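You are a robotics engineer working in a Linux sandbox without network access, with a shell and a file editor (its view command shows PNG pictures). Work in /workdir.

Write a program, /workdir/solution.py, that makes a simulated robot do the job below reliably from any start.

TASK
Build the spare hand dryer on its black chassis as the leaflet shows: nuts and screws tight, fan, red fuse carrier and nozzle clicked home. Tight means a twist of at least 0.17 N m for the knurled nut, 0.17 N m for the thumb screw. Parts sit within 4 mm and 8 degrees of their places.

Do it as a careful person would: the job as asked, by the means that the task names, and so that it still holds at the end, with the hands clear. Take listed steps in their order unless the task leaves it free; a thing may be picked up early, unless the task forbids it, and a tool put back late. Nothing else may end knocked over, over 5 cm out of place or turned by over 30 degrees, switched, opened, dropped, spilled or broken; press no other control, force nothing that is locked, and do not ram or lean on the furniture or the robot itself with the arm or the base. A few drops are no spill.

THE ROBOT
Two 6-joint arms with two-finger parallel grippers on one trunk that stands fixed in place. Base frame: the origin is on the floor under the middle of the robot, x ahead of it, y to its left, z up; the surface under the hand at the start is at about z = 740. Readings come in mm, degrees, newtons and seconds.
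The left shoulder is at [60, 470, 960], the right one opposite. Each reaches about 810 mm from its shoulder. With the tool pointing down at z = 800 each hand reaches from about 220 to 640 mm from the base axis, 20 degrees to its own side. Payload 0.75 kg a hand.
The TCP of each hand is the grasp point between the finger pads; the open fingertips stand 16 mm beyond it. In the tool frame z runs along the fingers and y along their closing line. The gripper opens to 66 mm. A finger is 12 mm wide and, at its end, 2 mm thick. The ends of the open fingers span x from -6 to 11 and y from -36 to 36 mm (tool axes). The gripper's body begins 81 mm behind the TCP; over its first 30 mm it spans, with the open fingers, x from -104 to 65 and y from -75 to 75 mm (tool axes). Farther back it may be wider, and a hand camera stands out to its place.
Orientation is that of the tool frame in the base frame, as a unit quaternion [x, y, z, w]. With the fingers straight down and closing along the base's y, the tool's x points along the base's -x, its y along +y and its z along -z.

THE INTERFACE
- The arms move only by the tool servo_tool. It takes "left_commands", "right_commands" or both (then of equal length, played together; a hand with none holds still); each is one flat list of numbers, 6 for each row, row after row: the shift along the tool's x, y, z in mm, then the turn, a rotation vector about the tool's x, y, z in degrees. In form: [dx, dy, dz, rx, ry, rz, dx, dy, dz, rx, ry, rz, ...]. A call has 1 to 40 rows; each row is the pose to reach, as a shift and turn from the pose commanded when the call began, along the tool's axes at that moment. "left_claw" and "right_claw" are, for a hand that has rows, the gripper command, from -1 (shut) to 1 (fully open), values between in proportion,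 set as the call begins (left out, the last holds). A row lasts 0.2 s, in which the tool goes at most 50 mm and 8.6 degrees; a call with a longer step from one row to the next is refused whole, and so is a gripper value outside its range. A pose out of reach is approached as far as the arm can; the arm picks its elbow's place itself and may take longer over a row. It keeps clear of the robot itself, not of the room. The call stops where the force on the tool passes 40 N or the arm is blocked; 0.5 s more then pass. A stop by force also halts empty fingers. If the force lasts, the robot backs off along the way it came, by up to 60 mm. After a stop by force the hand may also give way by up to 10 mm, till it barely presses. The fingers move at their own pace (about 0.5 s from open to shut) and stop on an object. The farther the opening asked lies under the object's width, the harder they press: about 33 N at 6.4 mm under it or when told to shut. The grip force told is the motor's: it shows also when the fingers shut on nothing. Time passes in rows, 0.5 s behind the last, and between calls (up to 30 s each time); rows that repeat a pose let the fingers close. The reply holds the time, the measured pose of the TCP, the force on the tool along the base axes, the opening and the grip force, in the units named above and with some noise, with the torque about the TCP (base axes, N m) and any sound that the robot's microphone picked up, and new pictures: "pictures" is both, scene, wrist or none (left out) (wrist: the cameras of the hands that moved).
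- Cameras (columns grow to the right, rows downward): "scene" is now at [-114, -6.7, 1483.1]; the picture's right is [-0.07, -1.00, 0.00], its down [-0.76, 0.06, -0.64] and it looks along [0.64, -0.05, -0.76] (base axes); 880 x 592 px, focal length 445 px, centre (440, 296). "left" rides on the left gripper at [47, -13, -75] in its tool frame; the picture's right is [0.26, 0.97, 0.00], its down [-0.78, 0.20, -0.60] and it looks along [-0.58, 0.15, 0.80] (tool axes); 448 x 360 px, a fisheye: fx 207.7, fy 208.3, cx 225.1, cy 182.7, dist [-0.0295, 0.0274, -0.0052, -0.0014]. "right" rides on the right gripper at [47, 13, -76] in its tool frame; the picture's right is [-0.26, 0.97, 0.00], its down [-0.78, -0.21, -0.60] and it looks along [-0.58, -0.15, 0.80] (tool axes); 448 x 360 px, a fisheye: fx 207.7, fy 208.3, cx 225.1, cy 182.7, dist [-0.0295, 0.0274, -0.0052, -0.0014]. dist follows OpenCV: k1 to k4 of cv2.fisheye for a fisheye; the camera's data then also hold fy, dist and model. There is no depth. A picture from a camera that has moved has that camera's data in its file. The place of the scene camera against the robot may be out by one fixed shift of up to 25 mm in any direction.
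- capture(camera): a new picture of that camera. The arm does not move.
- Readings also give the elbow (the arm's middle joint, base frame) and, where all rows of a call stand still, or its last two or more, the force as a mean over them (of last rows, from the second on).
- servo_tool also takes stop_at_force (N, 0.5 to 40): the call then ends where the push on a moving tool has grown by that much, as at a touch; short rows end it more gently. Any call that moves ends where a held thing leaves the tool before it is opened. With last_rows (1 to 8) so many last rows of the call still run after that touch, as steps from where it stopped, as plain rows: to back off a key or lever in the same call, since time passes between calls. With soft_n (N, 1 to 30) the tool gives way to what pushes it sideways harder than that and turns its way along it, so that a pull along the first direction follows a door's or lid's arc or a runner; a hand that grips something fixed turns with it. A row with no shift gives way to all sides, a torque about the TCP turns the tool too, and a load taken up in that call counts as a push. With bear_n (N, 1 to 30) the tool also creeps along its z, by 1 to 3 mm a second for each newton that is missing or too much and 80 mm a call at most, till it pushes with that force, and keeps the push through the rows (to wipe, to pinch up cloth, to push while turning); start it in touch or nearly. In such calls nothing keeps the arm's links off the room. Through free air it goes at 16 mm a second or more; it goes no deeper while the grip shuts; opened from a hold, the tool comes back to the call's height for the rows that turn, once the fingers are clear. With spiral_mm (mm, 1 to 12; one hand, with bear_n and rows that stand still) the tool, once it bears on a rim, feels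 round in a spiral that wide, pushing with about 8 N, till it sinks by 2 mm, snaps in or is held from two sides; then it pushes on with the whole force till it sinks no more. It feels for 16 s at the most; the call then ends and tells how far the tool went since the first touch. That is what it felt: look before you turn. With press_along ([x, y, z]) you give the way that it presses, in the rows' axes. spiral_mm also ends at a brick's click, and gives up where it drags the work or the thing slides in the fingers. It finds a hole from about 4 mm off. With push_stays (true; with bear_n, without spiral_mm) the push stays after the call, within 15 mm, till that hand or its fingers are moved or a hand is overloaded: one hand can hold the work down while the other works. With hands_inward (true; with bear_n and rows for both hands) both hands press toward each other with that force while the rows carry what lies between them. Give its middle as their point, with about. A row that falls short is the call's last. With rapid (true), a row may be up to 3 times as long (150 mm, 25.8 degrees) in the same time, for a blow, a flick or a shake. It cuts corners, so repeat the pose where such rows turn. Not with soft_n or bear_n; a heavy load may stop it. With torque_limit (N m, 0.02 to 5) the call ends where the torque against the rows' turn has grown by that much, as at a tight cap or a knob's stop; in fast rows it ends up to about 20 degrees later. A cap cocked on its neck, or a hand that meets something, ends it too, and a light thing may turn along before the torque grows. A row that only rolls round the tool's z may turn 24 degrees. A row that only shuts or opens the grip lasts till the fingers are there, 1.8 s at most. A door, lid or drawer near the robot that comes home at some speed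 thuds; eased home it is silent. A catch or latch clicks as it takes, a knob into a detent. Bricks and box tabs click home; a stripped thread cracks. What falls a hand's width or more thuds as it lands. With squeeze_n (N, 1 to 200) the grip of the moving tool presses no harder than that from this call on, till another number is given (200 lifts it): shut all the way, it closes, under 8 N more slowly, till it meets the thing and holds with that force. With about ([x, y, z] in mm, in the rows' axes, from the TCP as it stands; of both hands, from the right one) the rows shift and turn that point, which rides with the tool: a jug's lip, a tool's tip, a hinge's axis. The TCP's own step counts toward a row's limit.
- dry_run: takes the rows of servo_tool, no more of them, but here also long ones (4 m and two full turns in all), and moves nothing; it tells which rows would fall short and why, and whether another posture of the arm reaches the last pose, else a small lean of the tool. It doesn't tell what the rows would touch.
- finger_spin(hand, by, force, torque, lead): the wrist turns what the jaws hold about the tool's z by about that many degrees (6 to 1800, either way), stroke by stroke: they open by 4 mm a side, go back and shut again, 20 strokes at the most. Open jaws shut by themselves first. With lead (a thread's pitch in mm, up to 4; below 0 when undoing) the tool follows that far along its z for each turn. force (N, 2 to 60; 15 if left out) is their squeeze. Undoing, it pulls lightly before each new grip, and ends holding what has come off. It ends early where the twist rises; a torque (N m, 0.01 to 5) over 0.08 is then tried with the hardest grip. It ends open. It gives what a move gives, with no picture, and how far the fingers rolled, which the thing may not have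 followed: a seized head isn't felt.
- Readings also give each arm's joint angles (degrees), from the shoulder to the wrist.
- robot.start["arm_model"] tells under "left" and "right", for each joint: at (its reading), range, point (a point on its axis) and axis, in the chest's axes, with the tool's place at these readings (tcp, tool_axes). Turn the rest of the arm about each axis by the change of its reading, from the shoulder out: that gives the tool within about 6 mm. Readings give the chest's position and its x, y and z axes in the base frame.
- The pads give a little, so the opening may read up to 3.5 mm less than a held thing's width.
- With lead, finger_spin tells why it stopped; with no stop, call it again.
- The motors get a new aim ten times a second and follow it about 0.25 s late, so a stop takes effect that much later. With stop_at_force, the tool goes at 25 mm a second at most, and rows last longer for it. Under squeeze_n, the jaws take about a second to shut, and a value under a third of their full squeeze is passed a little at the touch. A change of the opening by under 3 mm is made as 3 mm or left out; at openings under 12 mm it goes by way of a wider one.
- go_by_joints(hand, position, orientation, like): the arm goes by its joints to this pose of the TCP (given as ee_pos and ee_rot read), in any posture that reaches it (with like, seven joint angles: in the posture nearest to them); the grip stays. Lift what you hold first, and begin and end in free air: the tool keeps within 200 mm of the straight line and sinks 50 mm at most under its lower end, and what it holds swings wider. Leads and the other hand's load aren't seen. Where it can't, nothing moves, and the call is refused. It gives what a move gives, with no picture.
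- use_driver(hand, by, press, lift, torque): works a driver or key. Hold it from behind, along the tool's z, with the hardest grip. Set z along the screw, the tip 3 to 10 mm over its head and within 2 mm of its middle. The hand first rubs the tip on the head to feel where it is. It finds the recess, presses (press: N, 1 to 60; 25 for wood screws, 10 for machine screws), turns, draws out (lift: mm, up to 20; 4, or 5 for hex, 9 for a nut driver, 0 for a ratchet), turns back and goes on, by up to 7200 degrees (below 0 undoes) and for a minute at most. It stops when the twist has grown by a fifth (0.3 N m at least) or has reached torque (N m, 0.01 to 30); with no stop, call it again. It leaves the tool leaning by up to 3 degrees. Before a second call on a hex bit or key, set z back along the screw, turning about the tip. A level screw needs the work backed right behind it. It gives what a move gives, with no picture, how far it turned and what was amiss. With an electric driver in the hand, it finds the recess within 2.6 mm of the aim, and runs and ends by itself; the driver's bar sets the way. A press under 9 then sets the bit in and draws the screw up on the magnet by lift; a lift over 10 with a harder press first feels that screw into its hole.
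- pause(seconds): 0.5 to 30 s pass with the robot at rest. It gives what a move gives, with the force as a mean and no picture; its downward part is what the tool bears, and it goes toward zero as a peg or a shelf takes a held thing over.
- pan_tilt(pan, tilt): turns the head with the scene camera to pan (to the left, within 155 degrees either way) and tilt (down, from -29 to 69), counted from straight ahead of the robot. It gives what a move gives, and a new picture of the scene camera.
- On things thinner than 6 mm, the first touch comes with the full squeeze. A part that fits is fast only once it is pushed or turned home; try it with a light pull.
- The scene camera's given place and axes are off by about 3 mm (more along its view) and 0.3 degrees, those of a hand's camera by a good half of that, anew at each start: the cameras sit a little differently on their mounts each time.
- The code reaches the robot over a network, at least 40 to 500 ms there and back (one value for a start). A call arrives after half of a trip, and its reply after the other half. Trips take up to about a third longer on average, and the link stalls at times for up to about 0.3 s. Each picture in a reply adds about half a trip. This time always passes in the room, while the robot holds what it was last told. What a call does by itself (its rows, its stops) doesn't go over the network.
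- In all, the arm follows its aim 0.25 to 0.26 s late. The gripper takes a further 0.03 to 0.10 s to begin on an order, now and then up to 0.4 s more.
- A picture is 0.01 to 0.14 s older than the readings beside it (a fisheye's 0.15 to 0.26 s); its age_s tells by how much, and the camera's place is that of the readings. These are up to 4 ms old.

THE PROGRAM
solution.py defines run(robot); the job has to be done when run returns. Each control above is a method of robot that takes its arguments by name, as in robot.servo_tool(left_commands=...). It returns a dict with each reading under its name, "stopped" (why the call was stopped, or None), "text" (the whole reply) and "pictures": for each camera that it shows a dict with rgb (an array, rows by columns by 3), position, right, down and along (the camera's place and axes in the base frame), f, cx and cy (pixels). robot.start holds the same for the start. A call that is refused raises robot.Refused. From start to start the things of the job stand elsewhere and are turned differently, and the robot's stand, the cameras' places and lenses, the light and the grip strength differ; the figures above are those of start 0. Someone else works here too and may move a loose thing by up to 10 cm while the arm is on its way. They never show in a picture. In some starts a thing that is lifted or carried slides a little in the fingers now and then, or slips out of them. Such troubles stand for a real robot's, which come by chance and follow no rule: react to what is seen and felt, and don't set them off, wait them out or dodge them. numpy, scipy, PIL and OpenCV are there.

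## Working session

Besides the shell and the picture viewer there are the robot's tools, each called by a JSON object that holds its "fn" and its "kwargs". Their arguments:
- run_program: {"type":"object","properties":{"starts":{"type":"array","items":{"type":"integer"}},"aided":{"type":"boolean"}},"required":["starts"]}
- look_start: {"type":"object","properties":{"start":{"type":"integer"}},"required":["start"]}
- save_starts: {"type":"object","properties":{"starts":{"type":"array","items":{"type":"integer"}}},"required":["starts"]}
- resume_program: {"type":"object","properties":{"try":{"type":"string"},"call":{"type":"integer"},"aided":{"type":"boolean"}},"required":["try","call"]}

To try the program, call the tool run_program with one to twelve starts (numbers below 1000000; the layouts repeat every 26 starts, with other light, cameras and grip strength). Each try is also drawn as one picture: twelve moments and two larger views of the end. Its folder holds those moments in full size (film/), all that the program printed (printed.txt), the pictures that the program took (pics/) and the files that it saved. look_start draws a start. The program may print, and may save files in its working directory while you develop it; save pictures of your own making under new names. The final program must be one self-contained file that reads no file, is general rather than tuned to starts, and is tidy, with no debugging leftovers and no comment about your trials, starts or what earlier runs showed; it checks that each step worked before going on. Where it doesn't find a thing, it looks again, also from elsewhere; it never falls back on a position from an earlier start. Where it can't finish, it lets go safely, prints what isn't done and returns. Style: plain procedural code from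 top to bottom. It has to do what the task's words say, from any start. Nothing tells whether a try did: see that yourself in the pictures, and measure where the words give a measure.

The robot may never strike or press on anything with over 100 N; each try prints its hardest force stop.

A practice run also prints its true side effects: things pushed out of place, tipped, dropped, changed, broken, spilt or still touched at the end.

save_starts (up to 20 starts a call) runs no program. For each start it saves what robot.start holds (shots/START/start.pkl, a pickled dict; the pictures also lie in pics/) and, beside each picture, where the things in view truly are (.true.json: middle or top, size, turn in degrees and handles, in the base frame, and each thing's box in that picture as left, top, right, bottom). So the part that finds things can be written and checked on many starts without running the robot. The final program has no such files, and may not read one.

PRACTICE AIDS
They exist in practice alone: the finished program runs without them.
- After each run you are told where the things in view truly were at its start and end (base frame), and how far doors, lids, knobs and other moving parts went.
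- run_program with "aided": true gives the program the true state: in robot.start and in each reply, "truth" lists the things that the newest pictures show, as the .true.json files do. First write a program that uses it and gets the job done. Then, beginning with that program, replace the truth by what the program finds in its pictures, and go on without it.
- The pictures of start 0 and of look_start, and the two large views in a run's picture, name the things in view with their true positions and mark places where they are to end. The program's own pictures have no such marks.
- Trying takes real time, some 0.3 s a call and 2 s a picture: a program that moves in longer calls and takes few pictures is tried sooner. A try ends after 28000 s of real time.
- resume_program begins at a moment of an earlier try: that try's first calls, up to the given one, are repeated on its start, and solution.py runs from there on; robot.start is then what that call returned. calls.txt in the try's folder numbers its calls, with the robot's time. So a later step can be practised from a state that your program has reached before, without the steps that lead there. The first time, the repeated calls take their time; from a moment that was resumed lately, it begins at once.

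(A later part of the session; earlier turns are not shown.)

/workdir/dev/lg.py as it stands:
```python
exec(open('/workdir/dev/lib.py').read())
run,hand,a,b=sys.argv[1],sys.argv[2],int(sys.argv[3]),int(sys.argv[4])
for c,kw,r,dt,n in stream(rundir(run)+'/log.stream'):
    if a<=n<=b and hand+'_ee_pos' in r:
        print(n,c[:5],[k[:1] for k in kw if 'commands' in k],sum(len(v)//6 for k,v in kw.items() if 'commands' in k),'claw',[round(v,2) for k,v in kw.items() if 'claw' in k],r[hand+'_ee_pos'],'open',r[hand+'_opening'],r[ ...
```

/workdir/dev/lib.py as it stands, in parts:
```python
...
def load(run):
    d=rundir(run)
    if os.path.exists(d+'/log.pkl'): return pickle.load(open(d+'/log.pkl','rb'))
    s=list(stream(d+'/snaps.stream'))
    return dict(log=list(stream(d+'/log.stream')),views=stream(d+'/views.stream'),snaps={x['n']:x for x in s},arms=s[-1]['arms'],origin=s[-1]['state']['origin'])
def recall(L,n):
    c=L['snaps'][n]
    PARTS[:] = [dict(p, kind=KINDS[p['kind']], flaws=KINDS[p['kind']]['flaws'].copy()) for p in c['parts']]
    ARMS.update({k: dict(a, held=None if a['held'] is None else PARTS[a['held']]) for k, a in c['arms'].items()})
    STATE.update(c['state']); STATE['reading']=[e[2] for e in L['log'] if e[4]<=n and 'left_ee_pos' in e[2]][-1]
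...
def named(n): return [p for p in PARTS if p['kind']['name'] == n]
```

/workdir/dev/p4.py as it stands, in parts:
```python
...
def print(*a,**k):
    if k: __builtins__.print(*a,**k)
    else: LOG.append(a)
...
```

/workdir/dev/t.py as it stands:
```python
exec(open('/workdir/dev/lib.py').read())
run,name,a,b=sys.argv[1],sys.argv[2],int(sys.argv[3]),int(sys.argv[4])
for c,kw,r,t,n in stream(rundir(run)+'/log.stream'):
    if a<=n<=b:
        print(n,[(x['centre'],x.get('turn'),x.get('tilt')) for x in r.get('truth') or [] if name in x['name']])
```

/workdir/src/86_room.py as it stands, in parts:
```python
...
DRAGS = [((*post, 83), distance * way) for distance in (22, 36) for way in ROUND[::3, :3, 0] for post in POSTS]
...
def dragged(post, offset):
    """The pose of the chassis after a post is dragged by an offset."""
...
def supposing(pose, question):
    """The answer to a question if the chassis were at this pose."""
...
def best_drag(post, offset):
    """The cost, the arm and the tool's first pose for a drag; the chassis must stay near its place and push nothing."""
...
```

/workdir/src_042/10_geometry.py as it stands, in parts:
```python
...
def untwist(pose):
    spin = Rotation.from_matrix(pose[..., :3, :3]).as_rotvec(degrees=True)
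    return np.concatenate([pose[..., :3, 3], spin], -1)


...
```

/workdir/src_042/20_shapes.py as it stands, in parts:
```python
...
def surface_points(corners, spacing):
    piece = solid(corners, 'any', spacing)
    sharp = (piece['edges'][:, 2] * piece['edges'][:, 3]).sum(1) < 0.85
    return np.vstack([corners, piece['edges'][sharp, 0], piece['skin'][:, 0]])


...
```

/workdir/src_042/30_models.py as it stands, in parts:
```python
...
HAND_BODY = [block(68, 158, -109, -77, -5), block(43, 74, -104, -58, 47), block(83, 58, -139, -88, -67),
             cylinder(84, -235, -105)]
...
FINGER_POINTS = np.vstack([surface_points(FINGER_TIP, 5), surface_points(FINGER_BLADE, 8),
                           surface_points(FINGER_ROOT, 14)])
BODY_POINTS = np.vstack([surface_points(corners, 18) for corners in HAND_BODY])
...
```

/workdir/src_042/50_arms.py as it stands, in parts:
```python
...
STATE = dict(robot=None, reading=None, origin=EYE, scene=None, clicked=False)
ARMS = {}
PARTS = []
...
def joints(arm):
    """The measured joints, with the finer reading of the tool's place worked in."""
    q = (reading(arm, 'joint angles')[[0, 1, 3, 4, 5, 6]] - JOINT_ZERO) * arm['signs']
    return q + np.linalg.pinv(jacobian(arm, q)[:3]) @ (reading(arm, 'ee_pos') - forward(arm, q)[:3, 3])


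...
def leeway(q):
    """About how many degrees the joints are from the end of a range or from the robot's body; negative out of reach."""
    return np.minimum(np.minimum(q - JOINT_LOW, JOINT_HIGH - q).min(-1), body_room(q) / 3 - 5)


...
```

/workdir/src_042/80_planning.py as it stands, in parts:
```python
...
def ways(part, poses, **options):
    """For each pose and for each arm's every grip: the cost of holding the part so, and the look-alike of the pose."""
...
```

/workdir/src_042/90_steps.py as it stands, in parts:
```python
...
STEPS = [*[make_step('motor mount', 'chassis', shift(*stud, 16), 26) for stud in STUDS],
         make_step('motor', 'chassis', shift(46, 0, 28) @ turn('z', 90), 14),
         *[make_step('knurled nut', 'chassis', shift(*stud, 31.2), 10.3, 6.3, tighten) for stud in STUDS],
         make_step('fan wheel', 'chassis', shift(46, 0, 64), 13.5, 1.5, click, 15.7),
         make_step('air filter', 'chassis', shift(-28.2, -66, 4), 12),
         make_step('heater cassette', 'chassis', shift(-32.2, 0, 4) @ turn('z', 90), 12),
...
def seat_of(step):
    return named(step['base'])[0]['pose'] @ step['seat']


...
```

```bash
cd /workdir; grep -n "def surface_points" -A22 src/20_shapes.py; python - <<'E'
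exec(open('/workdir/dev/lib.py').read())
print(len(FINGER_POINTS),len(BODY_POINTS),[len(surface_points(c,18)) for c in HAND_BODY],[len(surface_points(c,10)) for c in HAND_BODY])
E
cat dev/p4.py; python dev/lg.py 046_start230 left 934 944; python dev/t.py 046_start230 sensor 934 945 | cut -c1-150
```

```text
90:def surface_points(corners, spacing):
91-    piece = solid(corners, 'any', spacing)
92-    sharp = (piece['edges'][:, 2] * piece['edges'][:, 3]).sum(1) < 0.85
93-    return np.vstack([corners, piece['edges'][sharp, 0], piece['skin'][:, 0]])
94-
95-
96-def hidden(points, eye, hulls):
97-    """Which points lie behind one of the convex solids, seen from the eye."""
98-    rays = points - eye
99-    end = 1 - 0.4 / norm(rays, axis=1)
100-    behind = np.zeros(len(points), bool)
101-    for planes in hulls:
102-        slope = rays @ planes[:, :3].T + 1e-9
103-        cut = (-planes[:, 3] - 0.2 - planes[:, :3] @ eye) / slope
104-        behind |= np.where(slope < 0, cut, 0).max(1) < np.minimum(np.where(slope > 0, cut, 1).min(1), end)
105-    return behind
106-
306 478 [129, 83, 96, 170] [283, 168, 206, 309]
exec(open('/workdir/dev/lay.py').read())
LOG=[]
def print(*a,**k):
    if k: __builtins__.print(*a,**k)
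    else: LOG.append(a)
def pick(arm,part,grip,start): arm['held']=part
def set_down(arm,end): arm['held']['pose']=end; arm['held']=None
def drag(post,o):
    c=best_drag(post,o); LOG.append(('  drag',round(c[0]),c[1]['name'])); move_work(PARTS[0],dragged(post,o))
for s in eval(sys.argv[1]):
    o=layout(s); out_=[]; t0=time.time()
    for p in PARTS: p.setdefault('flaws',p['kind']['flaws'].copy())
    for st in STEPS:
        c=[p for p in named(st['name']) if not p['home']]
        if not c: out_.append('-'); continue
        part=min(c,key=lambda p:plan(p,seat_of(st))[0]) if len(c)>1 else c[0]
        LOG.clear(); txt=(st['name'].split()[-1][:4] if st['name'] in('motor mount','knurled nut','thumb screw') else st['name'][:4])+':'
        try: arm,_=fetch(part,st); arm['held']=None
        except Trouble as e: txt=txt.upper()+'FAIL'+str(e)[:25]
        part.update(pose=seat_of(st),home=True); end=''
        if st['fasten'] is tighten:
            try:
                if len(best_stroke(part, st)[2]) < SHORT_STROKE: make_room(part, seat_of(st), lambda: len(best_stroke(part, st)[2]) < SHORT_STROKE)
                arm,g,sp=best_stroke(part,st); end='(%s%d/%d)'%(arm['name'][0],5*len(sp)-5,angle_between(g[:3,2],(0,0,-1)).round())
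            except Exception as e: end='(NONE!%s)'%e
        if st['fasten'] is click:
            try: best_pressing(apply(part['pose'], (0, 0, st['top']))[0])
            except Trouble: end='(NOPRESS!)'
        txt+='>'.join(str(a[1]) if 'plan' in a[0] else str(a) for a in LOG)+end
        out_.append(txt)
    print(s,o[:2],' '.join(out_),'%.0fs'%(time.time()-t0),flush=True)
934 servo ['l'] 2 claw [] [268.0, 212.4, 829.9] open 7.8 33.3 F [0.0, -0.8, -7.2] T [0.01, -0.09, 0.04]  
935 servo ['l'] 22 claw [] [388.7, -114.7, 832.7] open 7.8 33.3 F [-14.5, 20.9, 1.4] T [-0.03, 0.03, -0.03]  
936 servo ['l'] 6 claw [] [399.8, -116.3, 827.1] open 7.8 32.9 F [-11.6, 14.1, 1.3] T [0.16, 0.02, 0.03]  
937 servo ['l'] 2 claw [] [399.9, -116.3, 827.1] open 7.8 32.9 F [-10.0, 14.3, 2.6] T [0.15, 0.03, 0.01]  
938 servo ['l'] 22 claw [] [277.1, 212.2, 853.7] open 7.8 33.2 F [1.0, -1.0, 4.4] T [0.09, 0.11, -0.04]  
939 servo ['l'] 7 claw [] [266.2, 210.4, 819.5] open 7.8 32.5 F [2.4, -0.2, 4.7] T [0.06, 0.12, -0.06]  
940 servo ['l'] 6 claw [] [268.7, 212.9, 808.3] open 7.8 33.4 F [-3.5, 2.0, 4.4] T [0.01, 0.13, -0.05]  
941 servo ['l'] 4 claw [] [269.0, 212.8, 808.3] open 7.8 32.9 F [-2.4, 1.9, 2.4] T [0.07, 0.08, -0.06]  
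942 servo ['l'] 1 claw [-0.3] [268.9, 212.8, 808.3] open 22.9 0.1 F [-1.8, 0.5, 0.8] T [0.01, -0.08, 0.12]  
943 servo ['l'] 6 claw [] [266.9, 214.5, 835.5] open 22.9 0.1 F [-0.8, -0.1, -7.1] T [-0.01, -0.13, 0.03]  thud, thud
944 servo ['l'] 23 claw [] [317.2, 507.7, 1047.4] open 22.9 0.1 F [0.2, -0.3, -5.5] T [-0.05, -0.1, -0.11]  
934 [([266.0, 212.0, 799.0], None, 0)]
935 [([385.0, -121.0, 806.0], None, 2)]
936 [([397.0, -124.0, 800.0], None, 0)]
937 [([397.0, -124.0, 800.0], None, 0)]
938 [([276.0, 211.0, 823.0], None, 1)]
939 [([264.0, 210.0, 788.0], None, 0)]
940 [([266.0, 213.0, 777.0], None, 1)]
941 [([267.0, 213.0, 777.0], None, 0)]
942 [([263.0, 213.0, 776.0], None, 8)]
943 [([43.0, 243.0, 7.0], None, 91)]
944 [([43.0, 244.0, 6.0], None, 94)]
945 [([43.0, 244.0, 6.0], None, 94)]
```

```bash
cd /workdir; for s in 213 224 229 219; do echo == $s; grep -n "press\|HEARD\|clicked\|not where\|STOPPED" runs/046_start$s/debug.txt | cut -d: -f2- | cut -c1-120 | head -70; done
```

```text
== 213
 592 Trouble: the knurled nut is not where it was.
 602 Trouble: the knurled nut is not where it was.
 612 Trouble: the knurled nut is not where it was.
 890    press 5 [ 0.35  0.13 -1.56] [-9.8  8.4  9.5]
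 891    press 10 [ 0.52  0.16 -1.77] [-10.    9.9  15. ]
 892 HEARD snap
 892    press 15 [ 0.72  0.37 -2.27] [ 0.7 -2.  19.8]
 893    press 20 [ 0.84  0.37 -2.27] [-0.9 -0.3 25.2]
1018    press 5 [3.94 2.4  0.74] [ 0.4  1.3 10.7]
1019    press 10 [5.31 3.49 0.05] [-6.5  7.5 15.4]
1021 Trouble: the fuse carrier has not clicked.
1029    press 5 [ 2.83 -1.43 -0.16] [ 0.6  1.1 10.9]
1030    press 10 [ 3.13 -1.53 -0.26] [-7.5  7.4 14.3]
1031    press 15 [ 3.35 -1.63 -0.36] [ 5.5 -3.7 18.6]
1032    press 20 [ 3.64 -1.63 -0.56] [-6.9  7.5 21.3]
1033    press 25 [ 3.77 -1.81 -0.68] [ 1.2  1.3 26.7]
1034    press 30 [ 3.89 -1.81 -0.88] [ 8.2 -6.5 30.9]
1035    press 35 [ 4.11 -1.79 -0.89] [ 4.6 -3.7 34.6]
1037 Trouble: the fuse carrier has not clicked.
1045    press 5 [ 1.64 -0.96 -0.77] [0.5 0.7 8. ]
1046    press 10 [ 1.67 -0.95 -0.88] [-7.7  7.5 12.3]
1047    press 15 [ 1.72 -0.85 -0.87] [-2.4  4.3 16.2]
1048    press 20 [ 1.87 -0.73 -0.88] [ 8.8 -8.4 22.7]
1049    press 25 [ 1.86 -0.73 -0.89] [ 0.5  1.6 26.4]
1050    press 30 [ 2.18 -0.43 -1.19] [ 5.7 -5.7 31.1]
1051    press 35 [ 2.28 -0.38 -1.23] [-10.9  10.8  32.8]
1053 Trouble: the fuse carrier has not clicked.
1063    press 5 [ 1.36 -1.83 -0.53] [ 1.1 -0.8  8. ]
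1064    press 10 [ 1.35 -1.82 -0.53] [-4.6  6.3 13.1]
1065    press 15 [ 1.48 -1.73 -0.52] [ 1.1 -0.9 18. ]
1066    press 20 [ 1.48 -1.63 -0.52] [-7.   7.9 20.6]
1067    press 25 [ 1.62 -1.62 -0.53] [-1.1  1.7 28. ]
1068    press 30 [ 2.42 -1.71 -1.14] [11.  -9.4 32.3]
1069 HEARD snap
1069    press 35 [-1.73 -2.32 -4.79] [-7.3  5.9 32.2]
1485 STOPPED stopped in row 12 (right hand): the held thing left the tool; the commanded pose is now the measured one
1567    press 5 [ 1.27 -1.31 -3.19] [-4.7  5.7  5.8]
1568    press 10 [ 1.7   0.04 -5.2 ] [ 5.3 -6.  10.9]
1569    press 15 [ 1.99  0.4  -6.61] [-5.3  6.4 13.4]
1570 HEARD snap
1570    press 20 [  2.38   0.97 -10.25] [ 5.  -3.8 16.4]
1571    press 25 [  2.44   1.08 -10.25] [-4.9  6.3 19.8]
== 224
 720    press 5 [-0.21 -0.3   0.15] [ 6.3  3.9 13.1]
 721    press 10 [-0.25 -0.21  0.04] [ 4.   1.1 16.5]
 722    press 15 [-0.22 -0.31 -0.05] [-5.8 -4.6 18.3]
 723 HEARD snap
 723    press 20 [-0.38 -0.54 -1.08] [-10.9  -7.4  22.2]
 724    press 25 [-0.27 -0.53 -1.17] [-7.3 -6.  26.3]
 863    press 5 [ 5.4  -1.39  0.14] [ 2.2  1.5 10.8]
 864    press 10 [ 5.4  -2.14 -0.87] [ 0.5 -0.9 14.8]
 865    press 15 [ 5.42 -2.98 -1.47] [ 3.5  2.4 18.9]
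 867 Trouble: the fuse carrier has not clicked.
 876    press 5 [ 0.44  1.48 -0.92] [-4.7 -6.7  9.2]
 877    press 10 [ 0.55  1.51 -1.01] [-3.5 -3.6 14.2]
 878    press 15 [ 0.76  1.61 -1.11] [ 4.2  3.6 18.2]
 879    press 20 [ 1.08  1.83 -1.4 ] [-2.8 -4.7 20.8]
 880    press 25 [ 1.18  2.08 -1.7 ] [-2.1 -2.7 26.6]
 881    press 30 [ 1.28  2.19 -1.89] [ 5.5  5.3 32.4]
 882 HEARD snap
 882    press 35 [-3.9   3.88 -6.37] [ 1.2  2.6 31.7]
1288    press 5 [ 1.1   0.03 -0.63] [-5.5 -4.1  8.9]
1289    press 10 [ 0.82 -0.16 -1.04] [-2.4 -1.4 14. ]
1290    press 15 [ 0.4  -0.28 -1.65] [ 1.9  1.3 19.9]
1291 HEARD snap
1291    press 20 [-0.41 -0.2  -5.79] [ 3.4  4.1 19.9]
1292    press 25 [-0.29 -0.18 -5.98] [ 0.5  2.2 24.4]
== 229
 272 Trouble: the knurled nut is not where it was.
 653 STOPPED stopped in row 6 (right hand): the held thing left the tool; the commanded pose is now the measured one
 674 STOPPED stopped in row 4 (right hand): the held thing left the tool; the commanded pose is now the measured one
 705 STOPPED stopped in row 10 (right hand): the held thing left the tool; the commanded pose is now the measured one
 726 STOPPED stopped in row 4 (right hand): the held thing left the tool; the commanded pose is now the measured one
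 781 STOPPED stopped in row 10 (right hand): the held thing left the tool; the commanded pose is now the measured one
 840    press 5 [0.57 0.02 0.17] [-12.4 -10.3   8.6]
 841    press 10 [ 0.61  0.02 -0.04] [ 4.6  2.7 16.4]
 842 HEARD snap
 842    press 15 [ 0.26  0.3  -0.94] [ 0.7 -0.8 19.9]
 843    press 20 [ 0.31  0.28 -0.85] [-12.1  -9.5  21.9]
 972    press 5 [3.06 1.02 0.44] [ 0.5 -0.5  7.5]
 973    press 10 [ 5.09 -1.72 -1.78] [-5.8 -6.5 11. ]
 974    press 15 [ 5.9  -2.48 -2.32] [-2.8 -4.6 15.4]
 976 Trouble: the fuse carrier has not clicked.
 987    press 5 [ 0.4   0.59 -2.03] [-7.3 -8.   8.1]
 988    press 10 [ 0.46  0.6  -2.02] [ 6.9  7.  14.9]
 989    press 15 [ 0.64  0.7  -2.12] [-0.8 -0.7 18.6]
 990    press 20 [ 0.84  0.77 -2.24] [-8.2 -8.4 21. ]
 991    press 25 [ 0.98  0.88 -2.43] [-3.6 -4.7 26. ]
 992    press 30 [ 0.89  0.88 -2.73] [ 4.2  4.1 32. ]
 993    press 35 [ 0.92  0.97 -2.84] [ 9.5  9.6 34.8]
 994 HEARD snap
1430 STOPPED stopped in row 11 (right hand): the held thing left the tool; the commanded pose is now the measured one
1461 STOPPED stopped in row 11 (right hand): the held thing left the tool; the commanded pose is now the measured one
1489 STOPPED stopped in row 12 (right hand): the held thing left the tool; the commanded pose is now the measured one
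1518 STOPPED stopped in row 10 (right hand): the held thing left the tool; the commanded pose is now the measured one
1548 STOPPED stopped in row 12 (right hand): the held thing left the tool; the commanded pose is now the measured one
1586    press 5 [-0.39  1.03 -0.77] [-8.9 -9.2  7. ]
1587    press 10 [-0.65  0.78 -1.7 ] [-7.6 -8.2 12.5]
1588 HEARD snap
1588    press 15 [-0.79  0.22 -5.04] [-5.6 -6.7 14.3]
1589    press 20 [-0.63  0.06 -5.21] [-5.8 -5.7 17.3]
== 219
 501 Trouble: the knurled nut is not where it was.
 528 STOPPED stopped in row 11 (right hand): the held thing left the tool; the commanded pose is now the measured one
 528 HEARD thud
 759    press 5 [1.98 1.2  0.8 ] [11.8 10.7  4.4]
 760    press 10 [ 0.69  0.38 -0.28] [7.9 6.  7.5]
 761    press 15 [-0.06 -0.28 -0.99] [-2.2 -1.4 12.1]
 762    press 20 [ 0.15 -0.23 -1.09] [ 5.5  2.8 16.8]
 763    press 25 [ 0.18 -0.27 -1.28] [-0.8  0.  20. ]
 764 HEARD snap
 764    press 30 [ 0.2  -0.35 -2.25] [-2.8 -2.1 24.8]
 765    press 35 [ 0.07 -0.52 -2.18] [-14.4 -13.3  27. ]
 896    press 5 [ 2.17 -3.03 -1.07] [  9.2 -11.3   7.1]
 897    press 10 [ 1.24 -2.47 -1.42] [-7.1  7.9 10.1]
 898    press 15 [ 1.36 -2.68 -2.2 ] [  8.6 -11.   15.4]
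 899 HEARD snap
 899    press 20 [ 1.47 -2.37 -5.48] [ 6.3 -6.9 17.3]
 900    press 25 [ 1.65 -2.56 -5.71] [-7.1  5.7 19.3]
1371 STOPPED stopped in row 11 (right hand): the held thing left the tool; the commanded pose is now the measured one
1439 STOPPED stopped in row 10 (right hand): the held thing left the tool; the commanded pose is now the measured one
1520    press 5 [ 1.01  1.02 -1.62] [5.3 6.9 9.3]
1521    press 10 [ 0.9   0.37 -2.53] [ 8.6 10.2 14.2]
1522    press 15 [ 0.55 -0.07 -3.24] [-7.1 -7.3 13.4]
1523    press 20 [ 0.41 -0.31 -5.53] [-7.3 -6.1 16.5]
1524    press 25 [ 0.79 -0.04 -6.24] [ 4.6  5.6 23.9]
1525 HEARD snap
1525    press 30 [ 1.44  0.63 -7.74] [12.5 13.4 28.1]
1526 STOPPED stopped in row 4 (right hand): the force on the tool passed its limit at 40 N (the readings are from after 
1531 Trouble: the nozzle is not where it was.
1535 Trouble: the nozzle is not where it was.
1539 Trouble: the nozzle is not where it was.
1543 Trouble: the nozzle is not where it was.
```

```bash
cd /workdir; python dev/t.py 046_start213 fuse 1012 1070 | awk '{k=$0; sub(/^[0-9]+ /,"",k); if (k!=p) print; p=k}'; echo; python dev/t.py 046_start224 fuse 856 884 | awk '{k=$0; sub(/^[0-9]+ /,"",k); if (k!=p) print; p=k}'; echo; python dev/t.py 046_start229 fuse 965 996 | awk '{k=$0; sub(/^[0-9]+ /,"",k); if (k!=p) print; p=k}'; for d in runs/04[026]_*; do echo -n "$d: "; awk '/press/{l=$3" "$4" "$5" "$6" "$7} /HEARD snap/{s=1} /press/{if(s){printf "%s | ", $3; s=0}} /not clicked/{printf "X "}' $d/debug.txt; echo; done
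```

```text
1012 [([457.0, 85.0, 775.0], None, 0)]
1017 [([457.0, 85.0, 775.0], None, 1)]
1018 [([458.0, 86.0, 774.0], None, 8)]
1019 [([459.0, 86.0, 774.0], None, 10)]
1029 [([459.0, 86.0, 774.0], None, 11)]
1031 [([459.0, 86.0, 773.0], None, 11)]
1032 [([459.0, 86.0, 773.0], None, 12)]
1033 [([459.0, 86.0, 773.0], None, 13)]
1034 [([459.0, 85.0, 773.0], None, 13)]
1037 [([459.0, 85.0, 773.0], None, 12)]
1045 [([459.0, 85.0, 773.0], None, 11)]
1050 [([459.0, 85.0, 773.0], None, 12)]
1053 [([459.0, 85.0, 773.0], None, 10)]
1068 [([459.0, 85.0, 773.0], None, 12)]
1069 [([457.0, 85.0, 769.0], None, 2)]
1070 [([456.0, 85.0, 769.0], None, 0)]

856 [([398.0, -68.0, 776.0], None, 1)]
862 [([399.0, -68.0, 776.0], None, 4)]
863 [([400.0, -68.0, 775.0], None, 10)]
864 [([400.0, -69.0, 774.0], None, 11)]
865 [([400.0, -69.0, 773.0], None, 11)]
879 [([400.0, -69.0, 773.0], None, 12)]
882 [([398.0, -68.0, 768.0], None, 1)]
883 [([398.0, -68.0, 769.0], None, 0)]

965 [([453.0, -15.0, 777.0], None, 2)]
971 [([453.0, -16.0, 776.0], None, 4)]
972 [([454.0, -16.0, 776.0], None, 1)]
973 [([455.0, -17.0, 774.0], None, 8)]
974 [([455.0, -17.0, 773.0], None, 10)]
987 [([456.0, -17.0, 773.0], None, 11)]
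992 [([456.0, -17.0, 772.0], None, 11)]
994 [([454.0, -15.0, 769.0], None, 1)]
995 [([454.0, -15.0, 769.0], None, 0)]
runs/040_start0: 
runs/040_start1: 
runs/040_start2: 
runs/042_start133: 20 | 25 | 
runs/042_start134: 15 | 20 | 15 | 
runs/042_start142: 20 | 20 | 15 | 
runs/042_start144: 15 | 20 | 15 | 
runs/042_start149: 20 | X 30 | 30 | 
runs/042_start150: 
runs/042_start154: 15 | 20 | 25 | 
runs/042_start158: 
runs/042_start164: 
runs/042_start166: 
runs/042_start188: 15 | 
runs/042_start193: 
runs/046_start158: 15 | 25 | 20 | 
runs/046_start209: 15 | 15 | 20 | 
runs/046_start211: 15 | 25 | 
runs/046_start213: 15 | X X X 35 | 20 | 
runs/046_start219: 30 | 20 | 30 | 
runs/046_start221: 20 | 20 | 35 | 
runs/046_start224: 20 | X 35 | 20 | 
runs/046_start228: 
runs/046_start229: 15 | X 5 | 15 | 
runs/046_start230: 20 | 20 | 
runs/046_start231: 15 | 15 | 15 | 
runs/046_start233: 20 | 20 | 15 | 
```

```bash
cd /workdir; grep -n "Trouble\|FAILED\|STOPPED\|SHORT\|room\|TRUTH\|aside" runs/046_start211/debug.txt | cut -d: -f2- | cut -c1-170 | head -60; echo; grep "Trouble\|FAILED\|STOPPED\|SHORT\|room\|TRUTH\|aside" runs/046_start233/debug.txt | cut -c1-170; echo;  grep "Trouble\|FAILED\|STOPPED\|SHORT\|room\|TRUTH\|aside" runs/046_start231/debug.txt | cut -c1-200
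```

```text
 522 STOPPED stopped in row 9 (left hand): the held thing left the tool; the commanded pose is now the measured one
 522 Trouble: the left arm was stopped in row 9 (left hand): the held thing left the tool; the commanded pose is now the measured one.
 561 STOPPED stopped in row 11 (left hand): the held thing left the tool; the commanded pose is now the measured one
 561 Trouble: the left arm was stopped in row 11 (left hand): the held thing left the tool; the commanded pose is now the measured one.
 817   room None None
 817 Trouble: no hand can bring the fuse carrier to its place.
 823   room None None
 823 Trouble: no hand can bring the fuse carrier to its place.
 830   room None None
 830 Trouble: no hand can bring the fuse carrier to its place.
 837   room None None
 837 Trouble: no hand can bring the fuse carrier to its place.
 844   room None None
 844 Trouble: no hand can bring the fuse carrier to its place.
 844 FAILED fuse carrier it does not work
1100 Trouble: the fingers missed the thumb screw.
1159 STOPPED stopped in row 10 (left hand): the held thing left the tool; the commanded pose is now the measured one
1159 Trouble: the left arm was stopped in row 10 (left hand): the held thing left the tool; the commanded pose is now the measured one.
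1330 Trouble: the fingers missed the thumb screw.
1364 STOPPED stopped in row 10 (right hand): the held thing left the tool; the commanded pose is now the measured one
1364 Trouble: the right arm was stopped in row 10 (right hand): the held thing left the tool; the commanded pose is now the measured one.
1394 STOPPED stopped in row 10 (right hand): the held thing left the tool; the commanded pose is now the measured one
1394 Trouble: the right arm was stopped in row 10 (right hand): the held thing left the tool; the commanded pose is now the measured one.
1423 Trouble: the fingers missed the thumb screw.
1451 STOPPED stopped in row 11 (right hand): the held thing left the tool; the commanded pose is now the measured one
1451 Trouble: the right arm was stopped in row 11 (right hand): the held thing left the tool; the commanded pose is now the measured one.
1451 FAILED thumb screw it does not work

 584 STOPPED stopped in row 6 (right hand): the held thing left the tool; the commanded pose is now the measured one
 584 Trouble: the right arm was stopped in row 6 (right hand): the held thing left the tool; the commanded pose is now the measured one.
 628 STOPPED stopped in row 6 (right hand): the held thing left the tool; the commanded pose is now the measured one
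 628 Trouble: the right arm was stopped in row 6 (right hand): the held thing left the tool; the commanded pose is now the measured one.
 920 Trouble: the thumb screw is not in the fingers.
 941 Trouble: the thumb screw is not in the fingers.
1254 STOPPED stopped in row 11 (right hand): the held thing left the tool; the commanded pose is now the measured one
1254 Trouble: the right arm was stopped in row 11 (right hand): the held thing left the tool; the commanded pose is now the measured one.
1282 Trouble: the fingers missed the thumb screw.
1311 STOPPED stopped in row 12 (right hand): the held thing left the tool; the commanded pose is now the measured one
1311 Trouble: the right arm was stopped in row 12 (right hand): the held thing left the tool; the commanded pose is now the measured one.
1340 STOPPED stopped in row 9 (right hand): the held thing left the tool; the commanded pose is now the measured one
1340 Trouble: the right arm was stopped in row 9 (right hand): the held thing left the tool; the commanded pose is now the measured one.
1366 STOPPED stopped in row 9 (right hand): the held thing left the tool; the commanded pose is now the measured one
1366 Trouble: the right arm was stopped in row 9 (right hand): the held thing left the tool; the commanded pose is now the measured one.
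1366 FAILED thumb screw it does not work

 511 STOPPED stopped in row 2 (left hand): the force on the tool passed its limit at 40 N (the readings are from after the stop); the commanded pose is now the measured one
 511 Trouble: the left arm was stopped in row 2 (left hand): the force on the tool passed its limit at 40 N (the readings are from after the stop); the commanded pose is now the measured one.
1160 SHORT row 1 (row 1: the arm is stretched; short by 0.0 mm and 3.0 degrees)
1160 Trouble: the left arm was short of its goal.
1326 Trouble: the fingers missed the thumb screw.
1355 Trouble: the fingers missed the thumb screw.
1382 STOPPED stopped in row 12 (right hand): the held thing left the tool; the commanded pose is now the measured one
1382 Trouble: the right arm was stopped in row 12 (right hand): the held thing left the tool; the commanded pose is now the measured one.
1412 STOPPED stopped in row 10 (right hand): the held thing left the tool; the commanded pose is now the measured one
1412 Trouble: the right arm was stopped in row 10 (right hand): the held thing left the tool; the commanded pose is now the measured one.
1441 Trouble: the fingers missed the thumb screw.
1441 FAILED thumb screw it does not work
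```

```bash
cd /workdir; awk '$1>=900 && $1<=965' runs/046_start233/debug.txt | cut -c1-170; python dev/t.py 046_start233 "thumb" 910 945 | awk '{k=$0; sub(/^[0-9]+ /,"",k); if (k!=p) print; p=k}'; echo; awk '$1>=500 && $1<=520' runs/046_start231/debug.txt | cut -c1-170;  python dev/lg.py 046_start231 left 505 512; python dev/lg.py 046_start231 left 1157 1161;  awk '$1>=1150 && $1<=1165' runs/046_start231/debug.txt | cut -c1-170; grep SHORT -B3 runs/046_start229/debug.txt | cut -c1-170
```

```text
 906    seat [ 0.75  0.02 -0.69 -0.3   0.43 -0.29] 0.97 1.4 0.6
 906 @ cover clock 2307 real 5192 cpu 157 rss 356
 906 Done: cover.
 908   plan 59 left True 30.0
 910    seen [ 0.83 -0.31  0.01 -0.    0.   -0.07] 0.95
 919    at [-0.88  3.58 -5.08  0.86  0.42 -0.04]
 920 Trouble: the thumb screw is not in the fingers.
 925   watch thumb screw 0.0
 929   inspect thumb screw [-160. -213.   11.] 2 1.09 0.17
 929   plan 64 left True 30.0
 932    seen [-0.85 -0.4   0.01 -0.   -0.   -0.01] 0.98
 940    at [-0.66  3.23 -5.3   0.86  0.31  0.16]
 941 Trouble: the thumb screw is not in the fingers.
 946   watch thumb screw 0.0
 950   inspect thumb screw [-159. -214.   11.] 2 1.09 0.17
 950   plan 68 left True 30.0
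 953    seen [-0.6   0.86  0.01 -0.04 -0.03  0.14] 1.0
 960    at [-0.13  1.11 -2.95  0.17 -0.11 -0.06]
 963    hold [-1.04  0.06 -0.24  0.1  -2.24 -0.07] 1.27 22.7 [-0.1  0.2 -2.1  0.4 -2.  -0.3] 1.34
910 [([295.0, -334.0, 760.0], None, 0), ([311.0, -183.0, 764.0], None, 0)]
931 [([295.0, -334.0, 760.0], None, 0), ([310.0, -184.0, 764.0], None, 0)]

 500    leg 5 0.14 0.02 [ 0.2 -0.1]
 501    leg 10 0.19 0.02 [0.1 0.1]
 503    leg 5 0.13 0.01 [-0.2  0.3]
 504    leg 10 0.17 0.01 [-0.1  0.4]
 506    leg 5 0.08 -0.04 [ 0.5 -0.2]
 507    leg 10 0.17 0.01 [-0.3 -0.1]
 509    sight chassis [-1.77  0.75  0.35 -0.02  0.1   0.13] 0.62 507
 509    proud [ 0.75 -0.33 -0.64] [-0.16  0.08  0.31] 0.78
 511 STOPPED stopped in row 2 (left hand): the force on the tool passed its limit at 40 N (the readings are from after the stop); the commanded pose is now the measured o
 511 Trouble: the left arm was stopped in row 2 (left hand): the force on the tool passed its limit at 40 N (the readings are from after the stop); the commanded pose is 
 514    turning left 9 35.0
 517    sight chassis [ 1.2   2.11  0.41  0.25 -0.14  1.74] 0.72 500
 517    proud [ 0.68 -0.27 -0.49] [0.35 0.2  0.67] 0.79
505 servo ['l'] 13 claw [0.0] [562.5, -16.9, 803.1] open 32.4 0.1 F [-15.5, 18.8, 5.2] T [-0.11, 0.06, -0.19]  
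506 servo ['l'] 9 claw [-1.0] [563.6, -14.8, 803.2] open 21.9 33.1 F [17.4, -18.4, -4.1] T [0.3, 0.05, 0.07]  
507 servo ['l'] 7 claw [-1.0] [564.3, -12.9, 802.0] open 21.9 32.9 F [-11.1, 7.3, 3.8] T [0.1, -0.13, 0.15]  
508 servo ['l'] 13 claw [0.0] [561.7, -15.7, 803.1] open 32.9 0.6 F [-15.5, 18.3, 4.5] T [-0.11, -0.03, -0.11]  
509 servo ['l'] 2 claw [] [561.2, -17.1, 803.3] open 32.9 0.0 F [-7.9, 9.5, 3.7] T [-0.07, 0.02, -0.11]  
510 servo ['l'] 4 claw [] [561.5, -16.6, 803.3] open 32.9 0.1 F [19.2, -23.3, -5.6] T [0.09, 0.15, -0.03]  
511 servo ['l'] 4 claw [] [563.6, -13.9, 807.1] open 32.9 0.0 F [-16.9, 20.3, 2.9] T [-0.07, -0.1, 0.03] stopped in row 2 (left hand): the force on the tool passed i 
512 servo ['l'] 26 claw [] [318.9, 505.9, 1051.3] open 32.9 0.0 F [9.2, -0.4, 4.7] T [0.12, -0.07, 0.09]  
1157 servo ['l'] 4 claw [] [600.8, 6.3, 865.6] open 33.8 0.1 F [12.6, -12.2, 5.3] T [0.01, 0.15, 0.11]  
1158 servo ['l'] 10 claw [-1.0] [603.6, 6.8, 866.1] open 22.3 33.0 F [6.3, -5.7, 1.8] T [-0.18, -0.26, 0.15]  
1159 servo ['l'] 8 claw [-1.0] [607.2, 6.0, 863.7] open 22.3 33.1 F [-15.0, 9.1, 10.6] T [0.09, -0.06, 0.46]  
1160 servo ['l'] 1 claw [0.03] [606.4, 5.8, 864.7] open 34.3 0.1 F [-11.9, 7.0, 1.6] T [0.04, -0.07, 0.07]  
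1161 servo ['l'] 25 claw [] [310.8, 508.7, 1017.8] open 34.3 0.1 F [7.4, 0.5, 3.3] T [-0.07, -0.1, -0.08]  
1151    leg 12 0.41 0.15 [ 0.4 -2.7]
1158    leg 6 0.15 0.04 [2.9 0.4]
1159    leg 12 0.52 0.27 [ 1.1 -2.1]
1160 SHORT row 1 (row 1: the arm is stretched; short by 0.0 mm and 3.0 degrees)
1160 Trouble: the left arm was short of its goal.
1163    turning left 13 45.0
 408    leg 11 0.25 0.02 [ 0.2 -0.1]
 410    leg 6 0.1 0.02 [-0.1  0.5]
 411    leg 11 0.23 -0.01 [ 0.3 -0.1]
 413 SHORT row 2 (row 2: joint 2 at its end (1 is at the shoulder); short by 3.0 mm and 0.0 degrees)
```

```bash
cd /workdir; cat > dev/q1.py <<'E'
exec(open('/workdir/dev/lib.py').read())
L=load('046_start211'); recall(L,817)
print('origin',STATE['origin'][:3,3],'chassis',untwist(PARTS[0]['pose']))
for p in PARTS:
    if not p['home']: print(p['kind']['name'],untwist(p['pose']).round())
part=named('fuse carrier')[0]; st=[s for s in STEPS if s['name']=='fuse carrier'][0]
def rep():
    s,_=ways(part,part['pose'][None],slant=36); e,_=ways(part,[seat_of(st)],seated=True); n=len(part['flaws'])
    return [int(x) for x in (s[0,:n].min(),s[0,n:].min(),e[0,:n].min(),e[0,n:].min())]
print(rep())
for post,o in DRAGS:
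    print(post,o.round(),untwist(dragged(post,o))[[0,1,5]].round(),int(best_drag(post,o)[0]),supposing(dragged(post,o),rep))
E
python dev/q1.py
```

```text
origin [460.89  40.59 744.06] chassis [4.   2.36 0.   0.   0.   0.18]
cover [  11. -245.   -0.   -0.   -0.    0.]
fuse carrier [148.  61.   1.  76. -15. -52.]
capacitor [  52.  338.   -0.   -0.   -0. -162.]
sensor board [ 45. 262.  -1.   0.  -0. 151.]
screw holder [-159. -186.   -0.    0.    0.    0.]
nozzle [-134. -335.    1.   -0.   -0.   89.]
thumb screw [-157. -273.    1.    0.   -0.   52.]
thumb screw [-191.  140.    1.    0.   -0.   56.]
[10000, 10000, 0, 10000]
(86.0, 69.0, 83) [22.  0.  0.] [23.  6. -3.] 10000 [10000, 10000, 0, 10000]
(-86.0, -69.0, 83) [22.  0.  0.] [23.  6.  3.] 10000 [10000, 10000, 0, 10000]
(86.0, 69.0, 83) [16. 16.  0.] [20. 17.  1.] 10000 [10000, 10000, 0, 10000]
(-86.0, -69.0, 83) [16. 16.  0.] [20. 17. -0.] 10000 [10000, 10000, 0, 10000]
(86.0, 69.0, 83) [ 0. 22.  0.] [ 8. 19.  4.] 4 [10000, 10000, 0, 10000]
(-86.0, -69.0, 83) [ 0. 22.  0.] [ 8. 19. -3.] 0 [10000, 10000, 0, 10000]
(86.0, 69.0, 83) [-16.  16.   0.] [-6. 11.  5.] 4 [10000, 10000, 0, 10000]
(-86.0, -69.0, 83) [-16.  16.   0.] [-6. 11. -4.] 0 [10000, 10000, 0, 10000]
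(86.0, 69.0, 83) [-22.   0.   0.] [-15.  -2.   3.] 4 [10000, 10000, 0, 68]
(-86.0, -69.0, 83) [-22.   0.   0.] [-15.  -2.  -3.] 0 [10000, 10000, 0, 10000]
(86.0, 69.0, 83) [-16. -16.   0.] [-12. -13.  -0.] 4 [10000, 10000, 0, 70]
(-86.0, -69.0, 83) [-16. -16.   0.] [-12. -13.   1.] 0 [10000, 10000, 0, 52]
(86.0, 69.0, 83) [ -0. -22.   0.] [ -0. -15.  -3.] 6 [10000, 10000, 0, 10000]
(-86.0, -69.0, 83) [ -0. -22.   0.] [ -0. -15.   4.] 0 [10000, 10000, 0, 44]
(86.0, 69.0, 83) [ 16. -16.   0.] [14. -7. -4.] 10000 [10000, 10000, 0, 10000]
(-86.0, -69.0, 83) [ 16. -16.   0.] [14. -7.  5.] 0 [10000, 10000, 0, 69]
(86.0, 69.0, 83) [36.  0.  0.] [35.  9. -4.] 10000 [10000, 10000, 0, 10000]
(-86.0, -69.0, 83) [36.  0.  0.] [35.  9.  5.] 10000 [10000, 10000, 0, 10000]
(86.0, 69.0, 83) [25. 25.  0.] [30. 27.  1.] 10000 [10000, 10000, 0, 10000]
(-86.0, -69.0, 83) [25. 25.  0.] [30. 27. -1.] 10000 [10000, 10000, 0, 10000]
(86.0, 69.0, 83) [ 0. 36.  0.] [11. 30.  6.] 4 [10000, 10000, 0, 10000]
(-86.0, -69.0, 83) [ 0. 36.  0.] [11. 30. -5.] 10000 [10000, 10000, 0, 10000]
(86.0, 69.0, 83) [-25.  25.   0.] [-13.  17.   7.] 4 [10000, 10000, 0, 72]
(-86.0, -69.0, 83) [-25.  25.   0.] [-13.  17.  -7.] 0 [10000, 10000, 0, 10000]
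(86.0, 69.0, 83) [-36.   0.   0.] [-27.  -4.   5.] 4 [10000, 10000, 0, 42]
(-86.0, -69.0, 83) [-36.   0.   0.] [-27.  -4.  -4.] 0 [10000, 10000, 0, 10000]
(86.0, 69.0, 83) [-25. -25.   0.] [-22. -22.  -1.] 4 [73, 10000, 0, 42]
(-86.0, -69.0, 83) [-25. -25.   0.] [-22. -22.   1.] 0 [73, 10000, 0, 38]
(86.0, 69.0, 83) [ -0. -36.   0.] [ -3. -25.  -5.] 6 [10000, 10000, 0, 10000]
(-86.0, -69.0, 83) [ -0. -36.   0.] [ -3. -25.   6.] 0 [10000, 10000, 0, 28]
(86.0, 69.0, 83) [ 25. -25.   0.] [ 21. -12.  -7.] 10000 [10000, 10000, 0, 10000]
(-86.0, -69.0, 83) [ 25. -25.   0.] [ 21. -12.   7.] 10000 [10000, 10000, 0, 43]
```

```bash
cd /workdir; python dev/lg.py 046_start233 left 909 921 | cut -c1-150; python - <<'E'
exec(open('/workdir/dev/lib.py').read())
for run,n,h in [('046_start233',919,'left'),('046_start231',510,'left'),('046_start231',1159,'left'),('046_start230',937,'left'),('046_start229',412,'right'),('046_start221',1190,'left')]:
    L=load(run); recall(L,n); a=ARMS[h]; print(run,n,joints(a),a['command'],a['sag'],leeway(joints(a)))
E
python -c "
import pickle;s=pickle.load(open('/workdir/shots/0/start.pkl','rb'));print([j['range'] for j in s['arm_model']['left']['joints']] if 'joints' in s['arm_model']['left'] else s['arm_model']['left'])"; cat dev/lay.py; cat dev/mock.py
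```

```text
909 servo ['l'] 25 claw [0.15] [307.8, -166.7, 795.2] open 37.8 0.1 F [-3.1, 5.8, 3.8] T [0.11, 0.22, 0.08]  
910 servo ['l'] 2 claw [] [307.9, -166.7, 795.0] open 37.8 0.1 F [-1.9, 5.5, 3.6] T [0.11, 0.12, 0.07]  
911 servo ['l'] 4 claw [] [318.8, -168.3, 799.7] open 37.8 0.1 F [-9.5, 20.2, 3.4] T [-0.15, -0.04, -0.02]  
912 servo ['l'] 4 claw [] [314.0, -172.7, 801.3] open 37.8 0.1 F [10.6, -21.4, -5.8] T [0.18, 0.03, 0.02]  
913 servo ['l'] 4 claw [] [317.4, -168.4, 799.9] open 37.8 0.0 F [3.8, -6.3, -4.6] T [0.07, 0.08, -0.13]  
914 servo ['l'] 4 claw [] [313.4, -170.3, 799.1] open 37.8 0.0 F [-9.6, 20.7, 3.0] T [-0.09, -0.18, -0.05]  
915 servo ['l'] 5 claw [] [317.2, -171.3, 784.8] open 37.8 0.0 F [-5.0, 4.9, 3.6] T [0.15, 0.06, 0.05]  
916 servo ['l'] 4 claw [] [315.1, -171.1, 781.8] open 37.8 0.1 F [-2.6, 6.3, 3.6] T [0.09, 0.07, -0.11]  
917 servo ['l'] 4 claw [] [315.4, -168.9, 777.7] open 37.8 0.1 F [-10.7, 19.9, 4.1] T [-0.14, 0.0, 0.05]  
918 servo ['l'] 4 claw [] [313.7, -169.3, 777.2] open 37.8 0.0 F [-8.4, 19.2, 3.8] T [-0.13, -0.13, -0.03]  
919 servo ['l'] 4 claw [] [315.5, -169.2, 779.6] open 37.8 0.1 F [-5.0, 8.2, -1.2] T [-0.12, -0.01, 0.05]  
920 servo ['l'] 1 claw [-1.0] [316.0, -169.3, 779.8] open 30.2 30.1 F [2.2, -7.6, -0.3] T [0.02, -0.06, 0.37]  
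921 servo ['l'] 4 claw [] [316.5, -169.3, 779.5] open 30.2 30.6 F [1.7, -4.9, -0.4] T [0.04, 0.0, 0.32]  
046_start233 919 [ -63.68  -11.69   26.41  -21.79   47.24 -143.5 ] [ -63.14  -12.44   23.88  -21.79   47.51 -143.78] [-0.28  0.36  1.9  -0.12 -0.38  0.49] 1.6909844585139062
046_start231 510 [-49.44 -10.73  20.98  24.79  50.53 -45.6 ] [-49.   -13.46  21.67  25.12  49.83 -45.91] [-0.14  1.64  0.   -0.19  0.55  0.16] 0.734218820961301
046_start231 1159 [-33.73 -14.83  21.93 -34.01  47.31  50.2 ] [-34.01 -14.19  22.01 -33.55  47.76  50.49] [ 0.6   0.11 -0.3   0.24  0.37  0.27] 4.825303181551783
046_start230 937 [-55.25 -12.84  17.72 -18.09  62.26  39.  ] [-55.06 -13.92  17.47 -18.32  61.66  39.12] [-0.44  1.61  0.88 -0.19  0.39  0.27] 1.7203874395321925
046_start229 412 [ -8.21 -98.99 100.03   0.09  87.28   0.1 ] [ -8.27 -99.14  99.41   0.16  87.22   0.01] [ 0.05 -0.2   0.48 -0.08 -0.04  0.09] 22.443300632245542
046_start221 1190 [  8.39 -99.27 100.75  -0.31  86.98  -0.5 ] [  8.54 -99.67 100.1   -0.2   86.96  -0.43] [-0.3  -0.03  0.5   0.14  0.07 -0.07] 21.977326557677383
{'at': [41.18, 10.22, 0.0, 86.73, 0.01, 84.3, 40.91], 'range': [[-175.0, 175.0], [-104.0, 70.0], [0.0, 0.0], [2.0, 178.0], [-175.0, 175.0], [-105.0, 126.0], [-175.0, 175.0]], 'point': [[60.0, 470.0, -48.0], [60.0, 470.0, 0.0], [60.0, 470.0, 0.0], [144.2, 396.4, 284.7], [293.6, 265.7, 260.5], [368.3, 200.3, 248.4], [366.6, 201.8, 143.7]], 'axis': [[0.0, 0.0, -1.0], [0.6584, 0.7527, 0.0], [0.0, 0.0, 0.0], [0.6584, 0.7527, 0.0], [-0.7472, 0.6535, 0.1209], [0.6584, 0.7527, -0.0001], [0.0165, -0.0143, 0.9998]], 'slides': [False, False, False, False, False, False, False], 'tcp': [365.1, 203.2, 48.7], 'tool_axes': [[-0.9999, 0.0038, 0.0157], [0.004, 0.9999, 0.0142], [-0.0157, 0.0143, -0.9998]]}
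exec(open('/workdir/dev/lib.py').read())
def layout(s):
    T=[]
    for f in sorted(glob.glob(f'/workdir/shots/{s}/pics/*.true.json'))+sorted(glob.glob(f'/workdir/shots/{s+26}/pics/*.true.json')):
        for t in json.load(open(f))['things']:
            if not any(u['name']==t['name'] and norm(np.subtract(u['centre'],t['centre']))<8 for u in T): T.append(t)
    b=[t for t in T if t['name']=='grey work board'][0]; o=np.array([b['centre'][0]+35,b['centre'][1],749.])
    STATE['origin']=shift(*o)
    PARTS[:]=[dict(kind=KINDS['chassis'],pose=EYE,home=True)]
    for name,k in KINDS.items():
        if name in('chassis','screw holder'): continue
        ts=[t for t in T if t['name'].endswith(name)]
        if len(ts)<k['count']: print('  missing',name)
        for t in ts[:k['count']]:
            yaw=t['yaw']+{'cover':90,'motor':180,'air filter':90}.get(name,0); tilt=t['tilt']
            R=turn('z',yaw)@turn('y' if k['round'] else 'x',tilt if tilt>3 else 0)
            P=shift(*(np.array(t['centre'])-o))@R@shift(*-k['middle'])
            lo=apply(P,k['form']['corners'])[:,2].min()
            if name=='thumb screw' and abs(lo-4)<1.5: PARTS.append(dict(kind=KINDS['screw holder'],pose=shift(P[0,3],P[1,3]+28),home=False))
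            PARTS.append(dict(kind=k,pose=P,home=False,flaws=k['flaws'].copy(),truth=t))
    for n,side in (('left',1),('right',-1)):
        ARMS[n]=dict(name=n,side=side,shoulder=np.array([60,470*side,960.]),tuning=np.zeros(18),held=None)
    return o
approx=layout
REAL={0:'041_start104',2:'041_start106',3:'041_start107',5:'041_start109',7:'041_start111',9:'041_start113',12:'041_start116',14:'041_start118',15:'041_start119',17:'041_start121',18:'041_start122',20:'041_start124',4:'038_start30',19:'038_start45',8:'038_start34',1:'038_start27'}
def layout(s):
    if s not in REAL: return approx(s)
    n=[int(l.split()[0]) for l in open(glob.glob(rundir(REAL[s])+'/[dp][er]*.txt')[0] if 0 else rundir(REAL[s])+('/debug.txt' if os.path.exists(rundir(REAL[s])+'/debug.txt') else '/printed.txt')) if '@ stock' in l][0]
    c=[x for x in stream(rundir(REAL[s])+'/snaps.stream') if x['n']==n][-1]
    PARTS[:] = [dict(p, kind=KINDS[p['kind']], flaws=KINDS[p['kind']]['flaws'].copy(),truth=dict(tilt=0,yaw=0)) for p in c['parts']]
    ARMS.update(c['arms']); STATE.update(c['state'])
    if s==5: named('thumb screw')[np.argmax([p['pose'][1,3] for p in named('thumb screw')])]['pose']=shift(-103,-363,0)
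    return STATE['origin'][:3,3].round()
REAL.update({24:'042_start154',10:'042_start166',6:'042_start188'})
# ideal robot, no pictures: catches plain errors and paths that the model itself calls collisions
exec(open('/workdir/dev/lay.py').read())
VERB=len(sys.argv)>2
_print=print
def print(*a,**k):
    if VERB or 'Trouble' in str(a[0]) or 'room' in str(a[0]) or 'aside' in str(a[0]): _print(*a)
N=[0,0]; LOW=[]
def publish(arm,q,opening=None):
    r=STATE['reading']; n=arm['name']; T=forward(arm,q)
    a=np.zeros(7); a[[0,1,3,4,5,6]]=q*arm['signs']+JOINT_ZERO
    r[n+'_joint angles']=a; r[n+'_ee_pos']=T[:3,3]; r[n+'_wrist_force']=np.array([0,0,-9.]); r.setdefault(n+'_ft_torque',np.zeros(3)); r[n+'_grip_force']=0
    if opening is not None: r[n+'_opening']=opening
WIDTH=[20]; TURNED=[0]
def send(arm,commands,opening=None,**o):
    N[0]+=1+(len(commands)-1)//40; N[1]+=len(commands); commands=np.array(commands)
    rows=forward(arm,np.vstack([arm['command'],commands])); m=untwist(inv(rows[:-1])@rows[1:])
    if norm(m[:,:3],axis=1).max()>50 or norm(m[:,3:],axis=1).max()>8.6: _print('LONG ROW',sys._getframe(2).f_code.co_name)
    if leeway(commands+arm['sag']).min()<-5: _print('LEEWAY',leeway(commands+arm['sag']).min().round(1),[sys._getframe(k).f_code.co_name for k in (2,3,4)])
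    who=[sys._getframe(k).f_code.co_name for k in (1,2,3)]
    if 'travel' in who:
        h=headroom(relief(0,arm['held']),tool_pose(arm,commands+arm['sag']),load_points(arm))
        if h[2:-2].min(initial=9)<-1 and h[2:-2].min()<min(h[0],h[-1])-1: 
            k=h.argmin(); P=apply(tool_pose(arm,commands[k]+arm['sag']),load_points(arm)); i=(P[:,2]-height_at(relief(0,arm['held']),P)).argmin()
            _print('HIT',h.min().round(1),who,sys._getframe(4).f_code.co_name,arm['name'],arm['held'] and arm['held']['kind']['name'],P[i].round(),i>=len(hand_points(9)),k,len(h))
    arm['command']=commands[-1]
    if opening==0: opening=WIDTH[0]
    publish(arm,arm['command']+SAG,opening)
    who.append(sys._getframe(4).f_code.co_name)
    if 'stroke' in who: TURNED[0]+=1; STATE['reading'][arm['name']+'_ft_torque']=np.array([0,0,.6 if TURNED[0]>4 else .2])+np.cross(tool_pose(arm)[:3,:3]@PAD/1000,[0,0,-9.])
    elif 'tighten' in who: STATE['reading'][arm['name']+'_ft_torque']=np.array([0,0,.2])+np.cross(tool_pose(arm)[:3,:3]@PAD/1000,[0,0,-9.])
    if 'click' in who: STATE['clicked']=True
def snap(arm): return dict(tool=tool_pose(arm),pose=tool_pose(arm)@arm['mount'])
def seen_again(view,part,pose,reach=6): return pose,1
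def sight(view,base): return base['pose']
def feel_load(arm,view,l): pass
def on_thread(arm,part,step):
    WIDTH[0]=23
    part['pose']=shift(*seat_of(step)[:3,3]) if TURNED[0]>1 else part['pose']
def watch(p): pass
def take_thread(arm): arm['held']['home']=True; return True
def check_seat(part,step):
    views=[]
    for k in range(2): views.append(look(middle_of(part['kind'],seat_of(step)),125+1.3*part['kind']['radius'],views,.15,12+part['kind']['radius']/8,part))
    part.update(pose=shift(z=step['rest'])@seat_of(step),home=True); TURNED[0]=0
_pick,_tighten=pick,tighten
_drag=drag
def drag(*a): WIDTH[0]=12; _drag(*a)
def pick(arm,part,grip,pose): WIDTH[0]=part['kind']['widths'][grip]; _pick(arm,part,grip,pose)
for s in eval(sys.argv[1]):
    layout(s); STATE['reading']={}; t0=time.time(); N[:]=0,0
    for a in ARMS.values():
        a.update(held=None,exact=True,sag=SAG,command=parking_joints(a)-SAG); publish(a,parking_joints(a),66)
    for st in STEPS:
        TURNED[0]=0
        try: persist(install,dict(st,part=None))
        except Trouble: _print('FAILED',st['name'])
    _print(s,'calls, rows',N,'%.0fs'%(time.time()-t0),flush=True)
```

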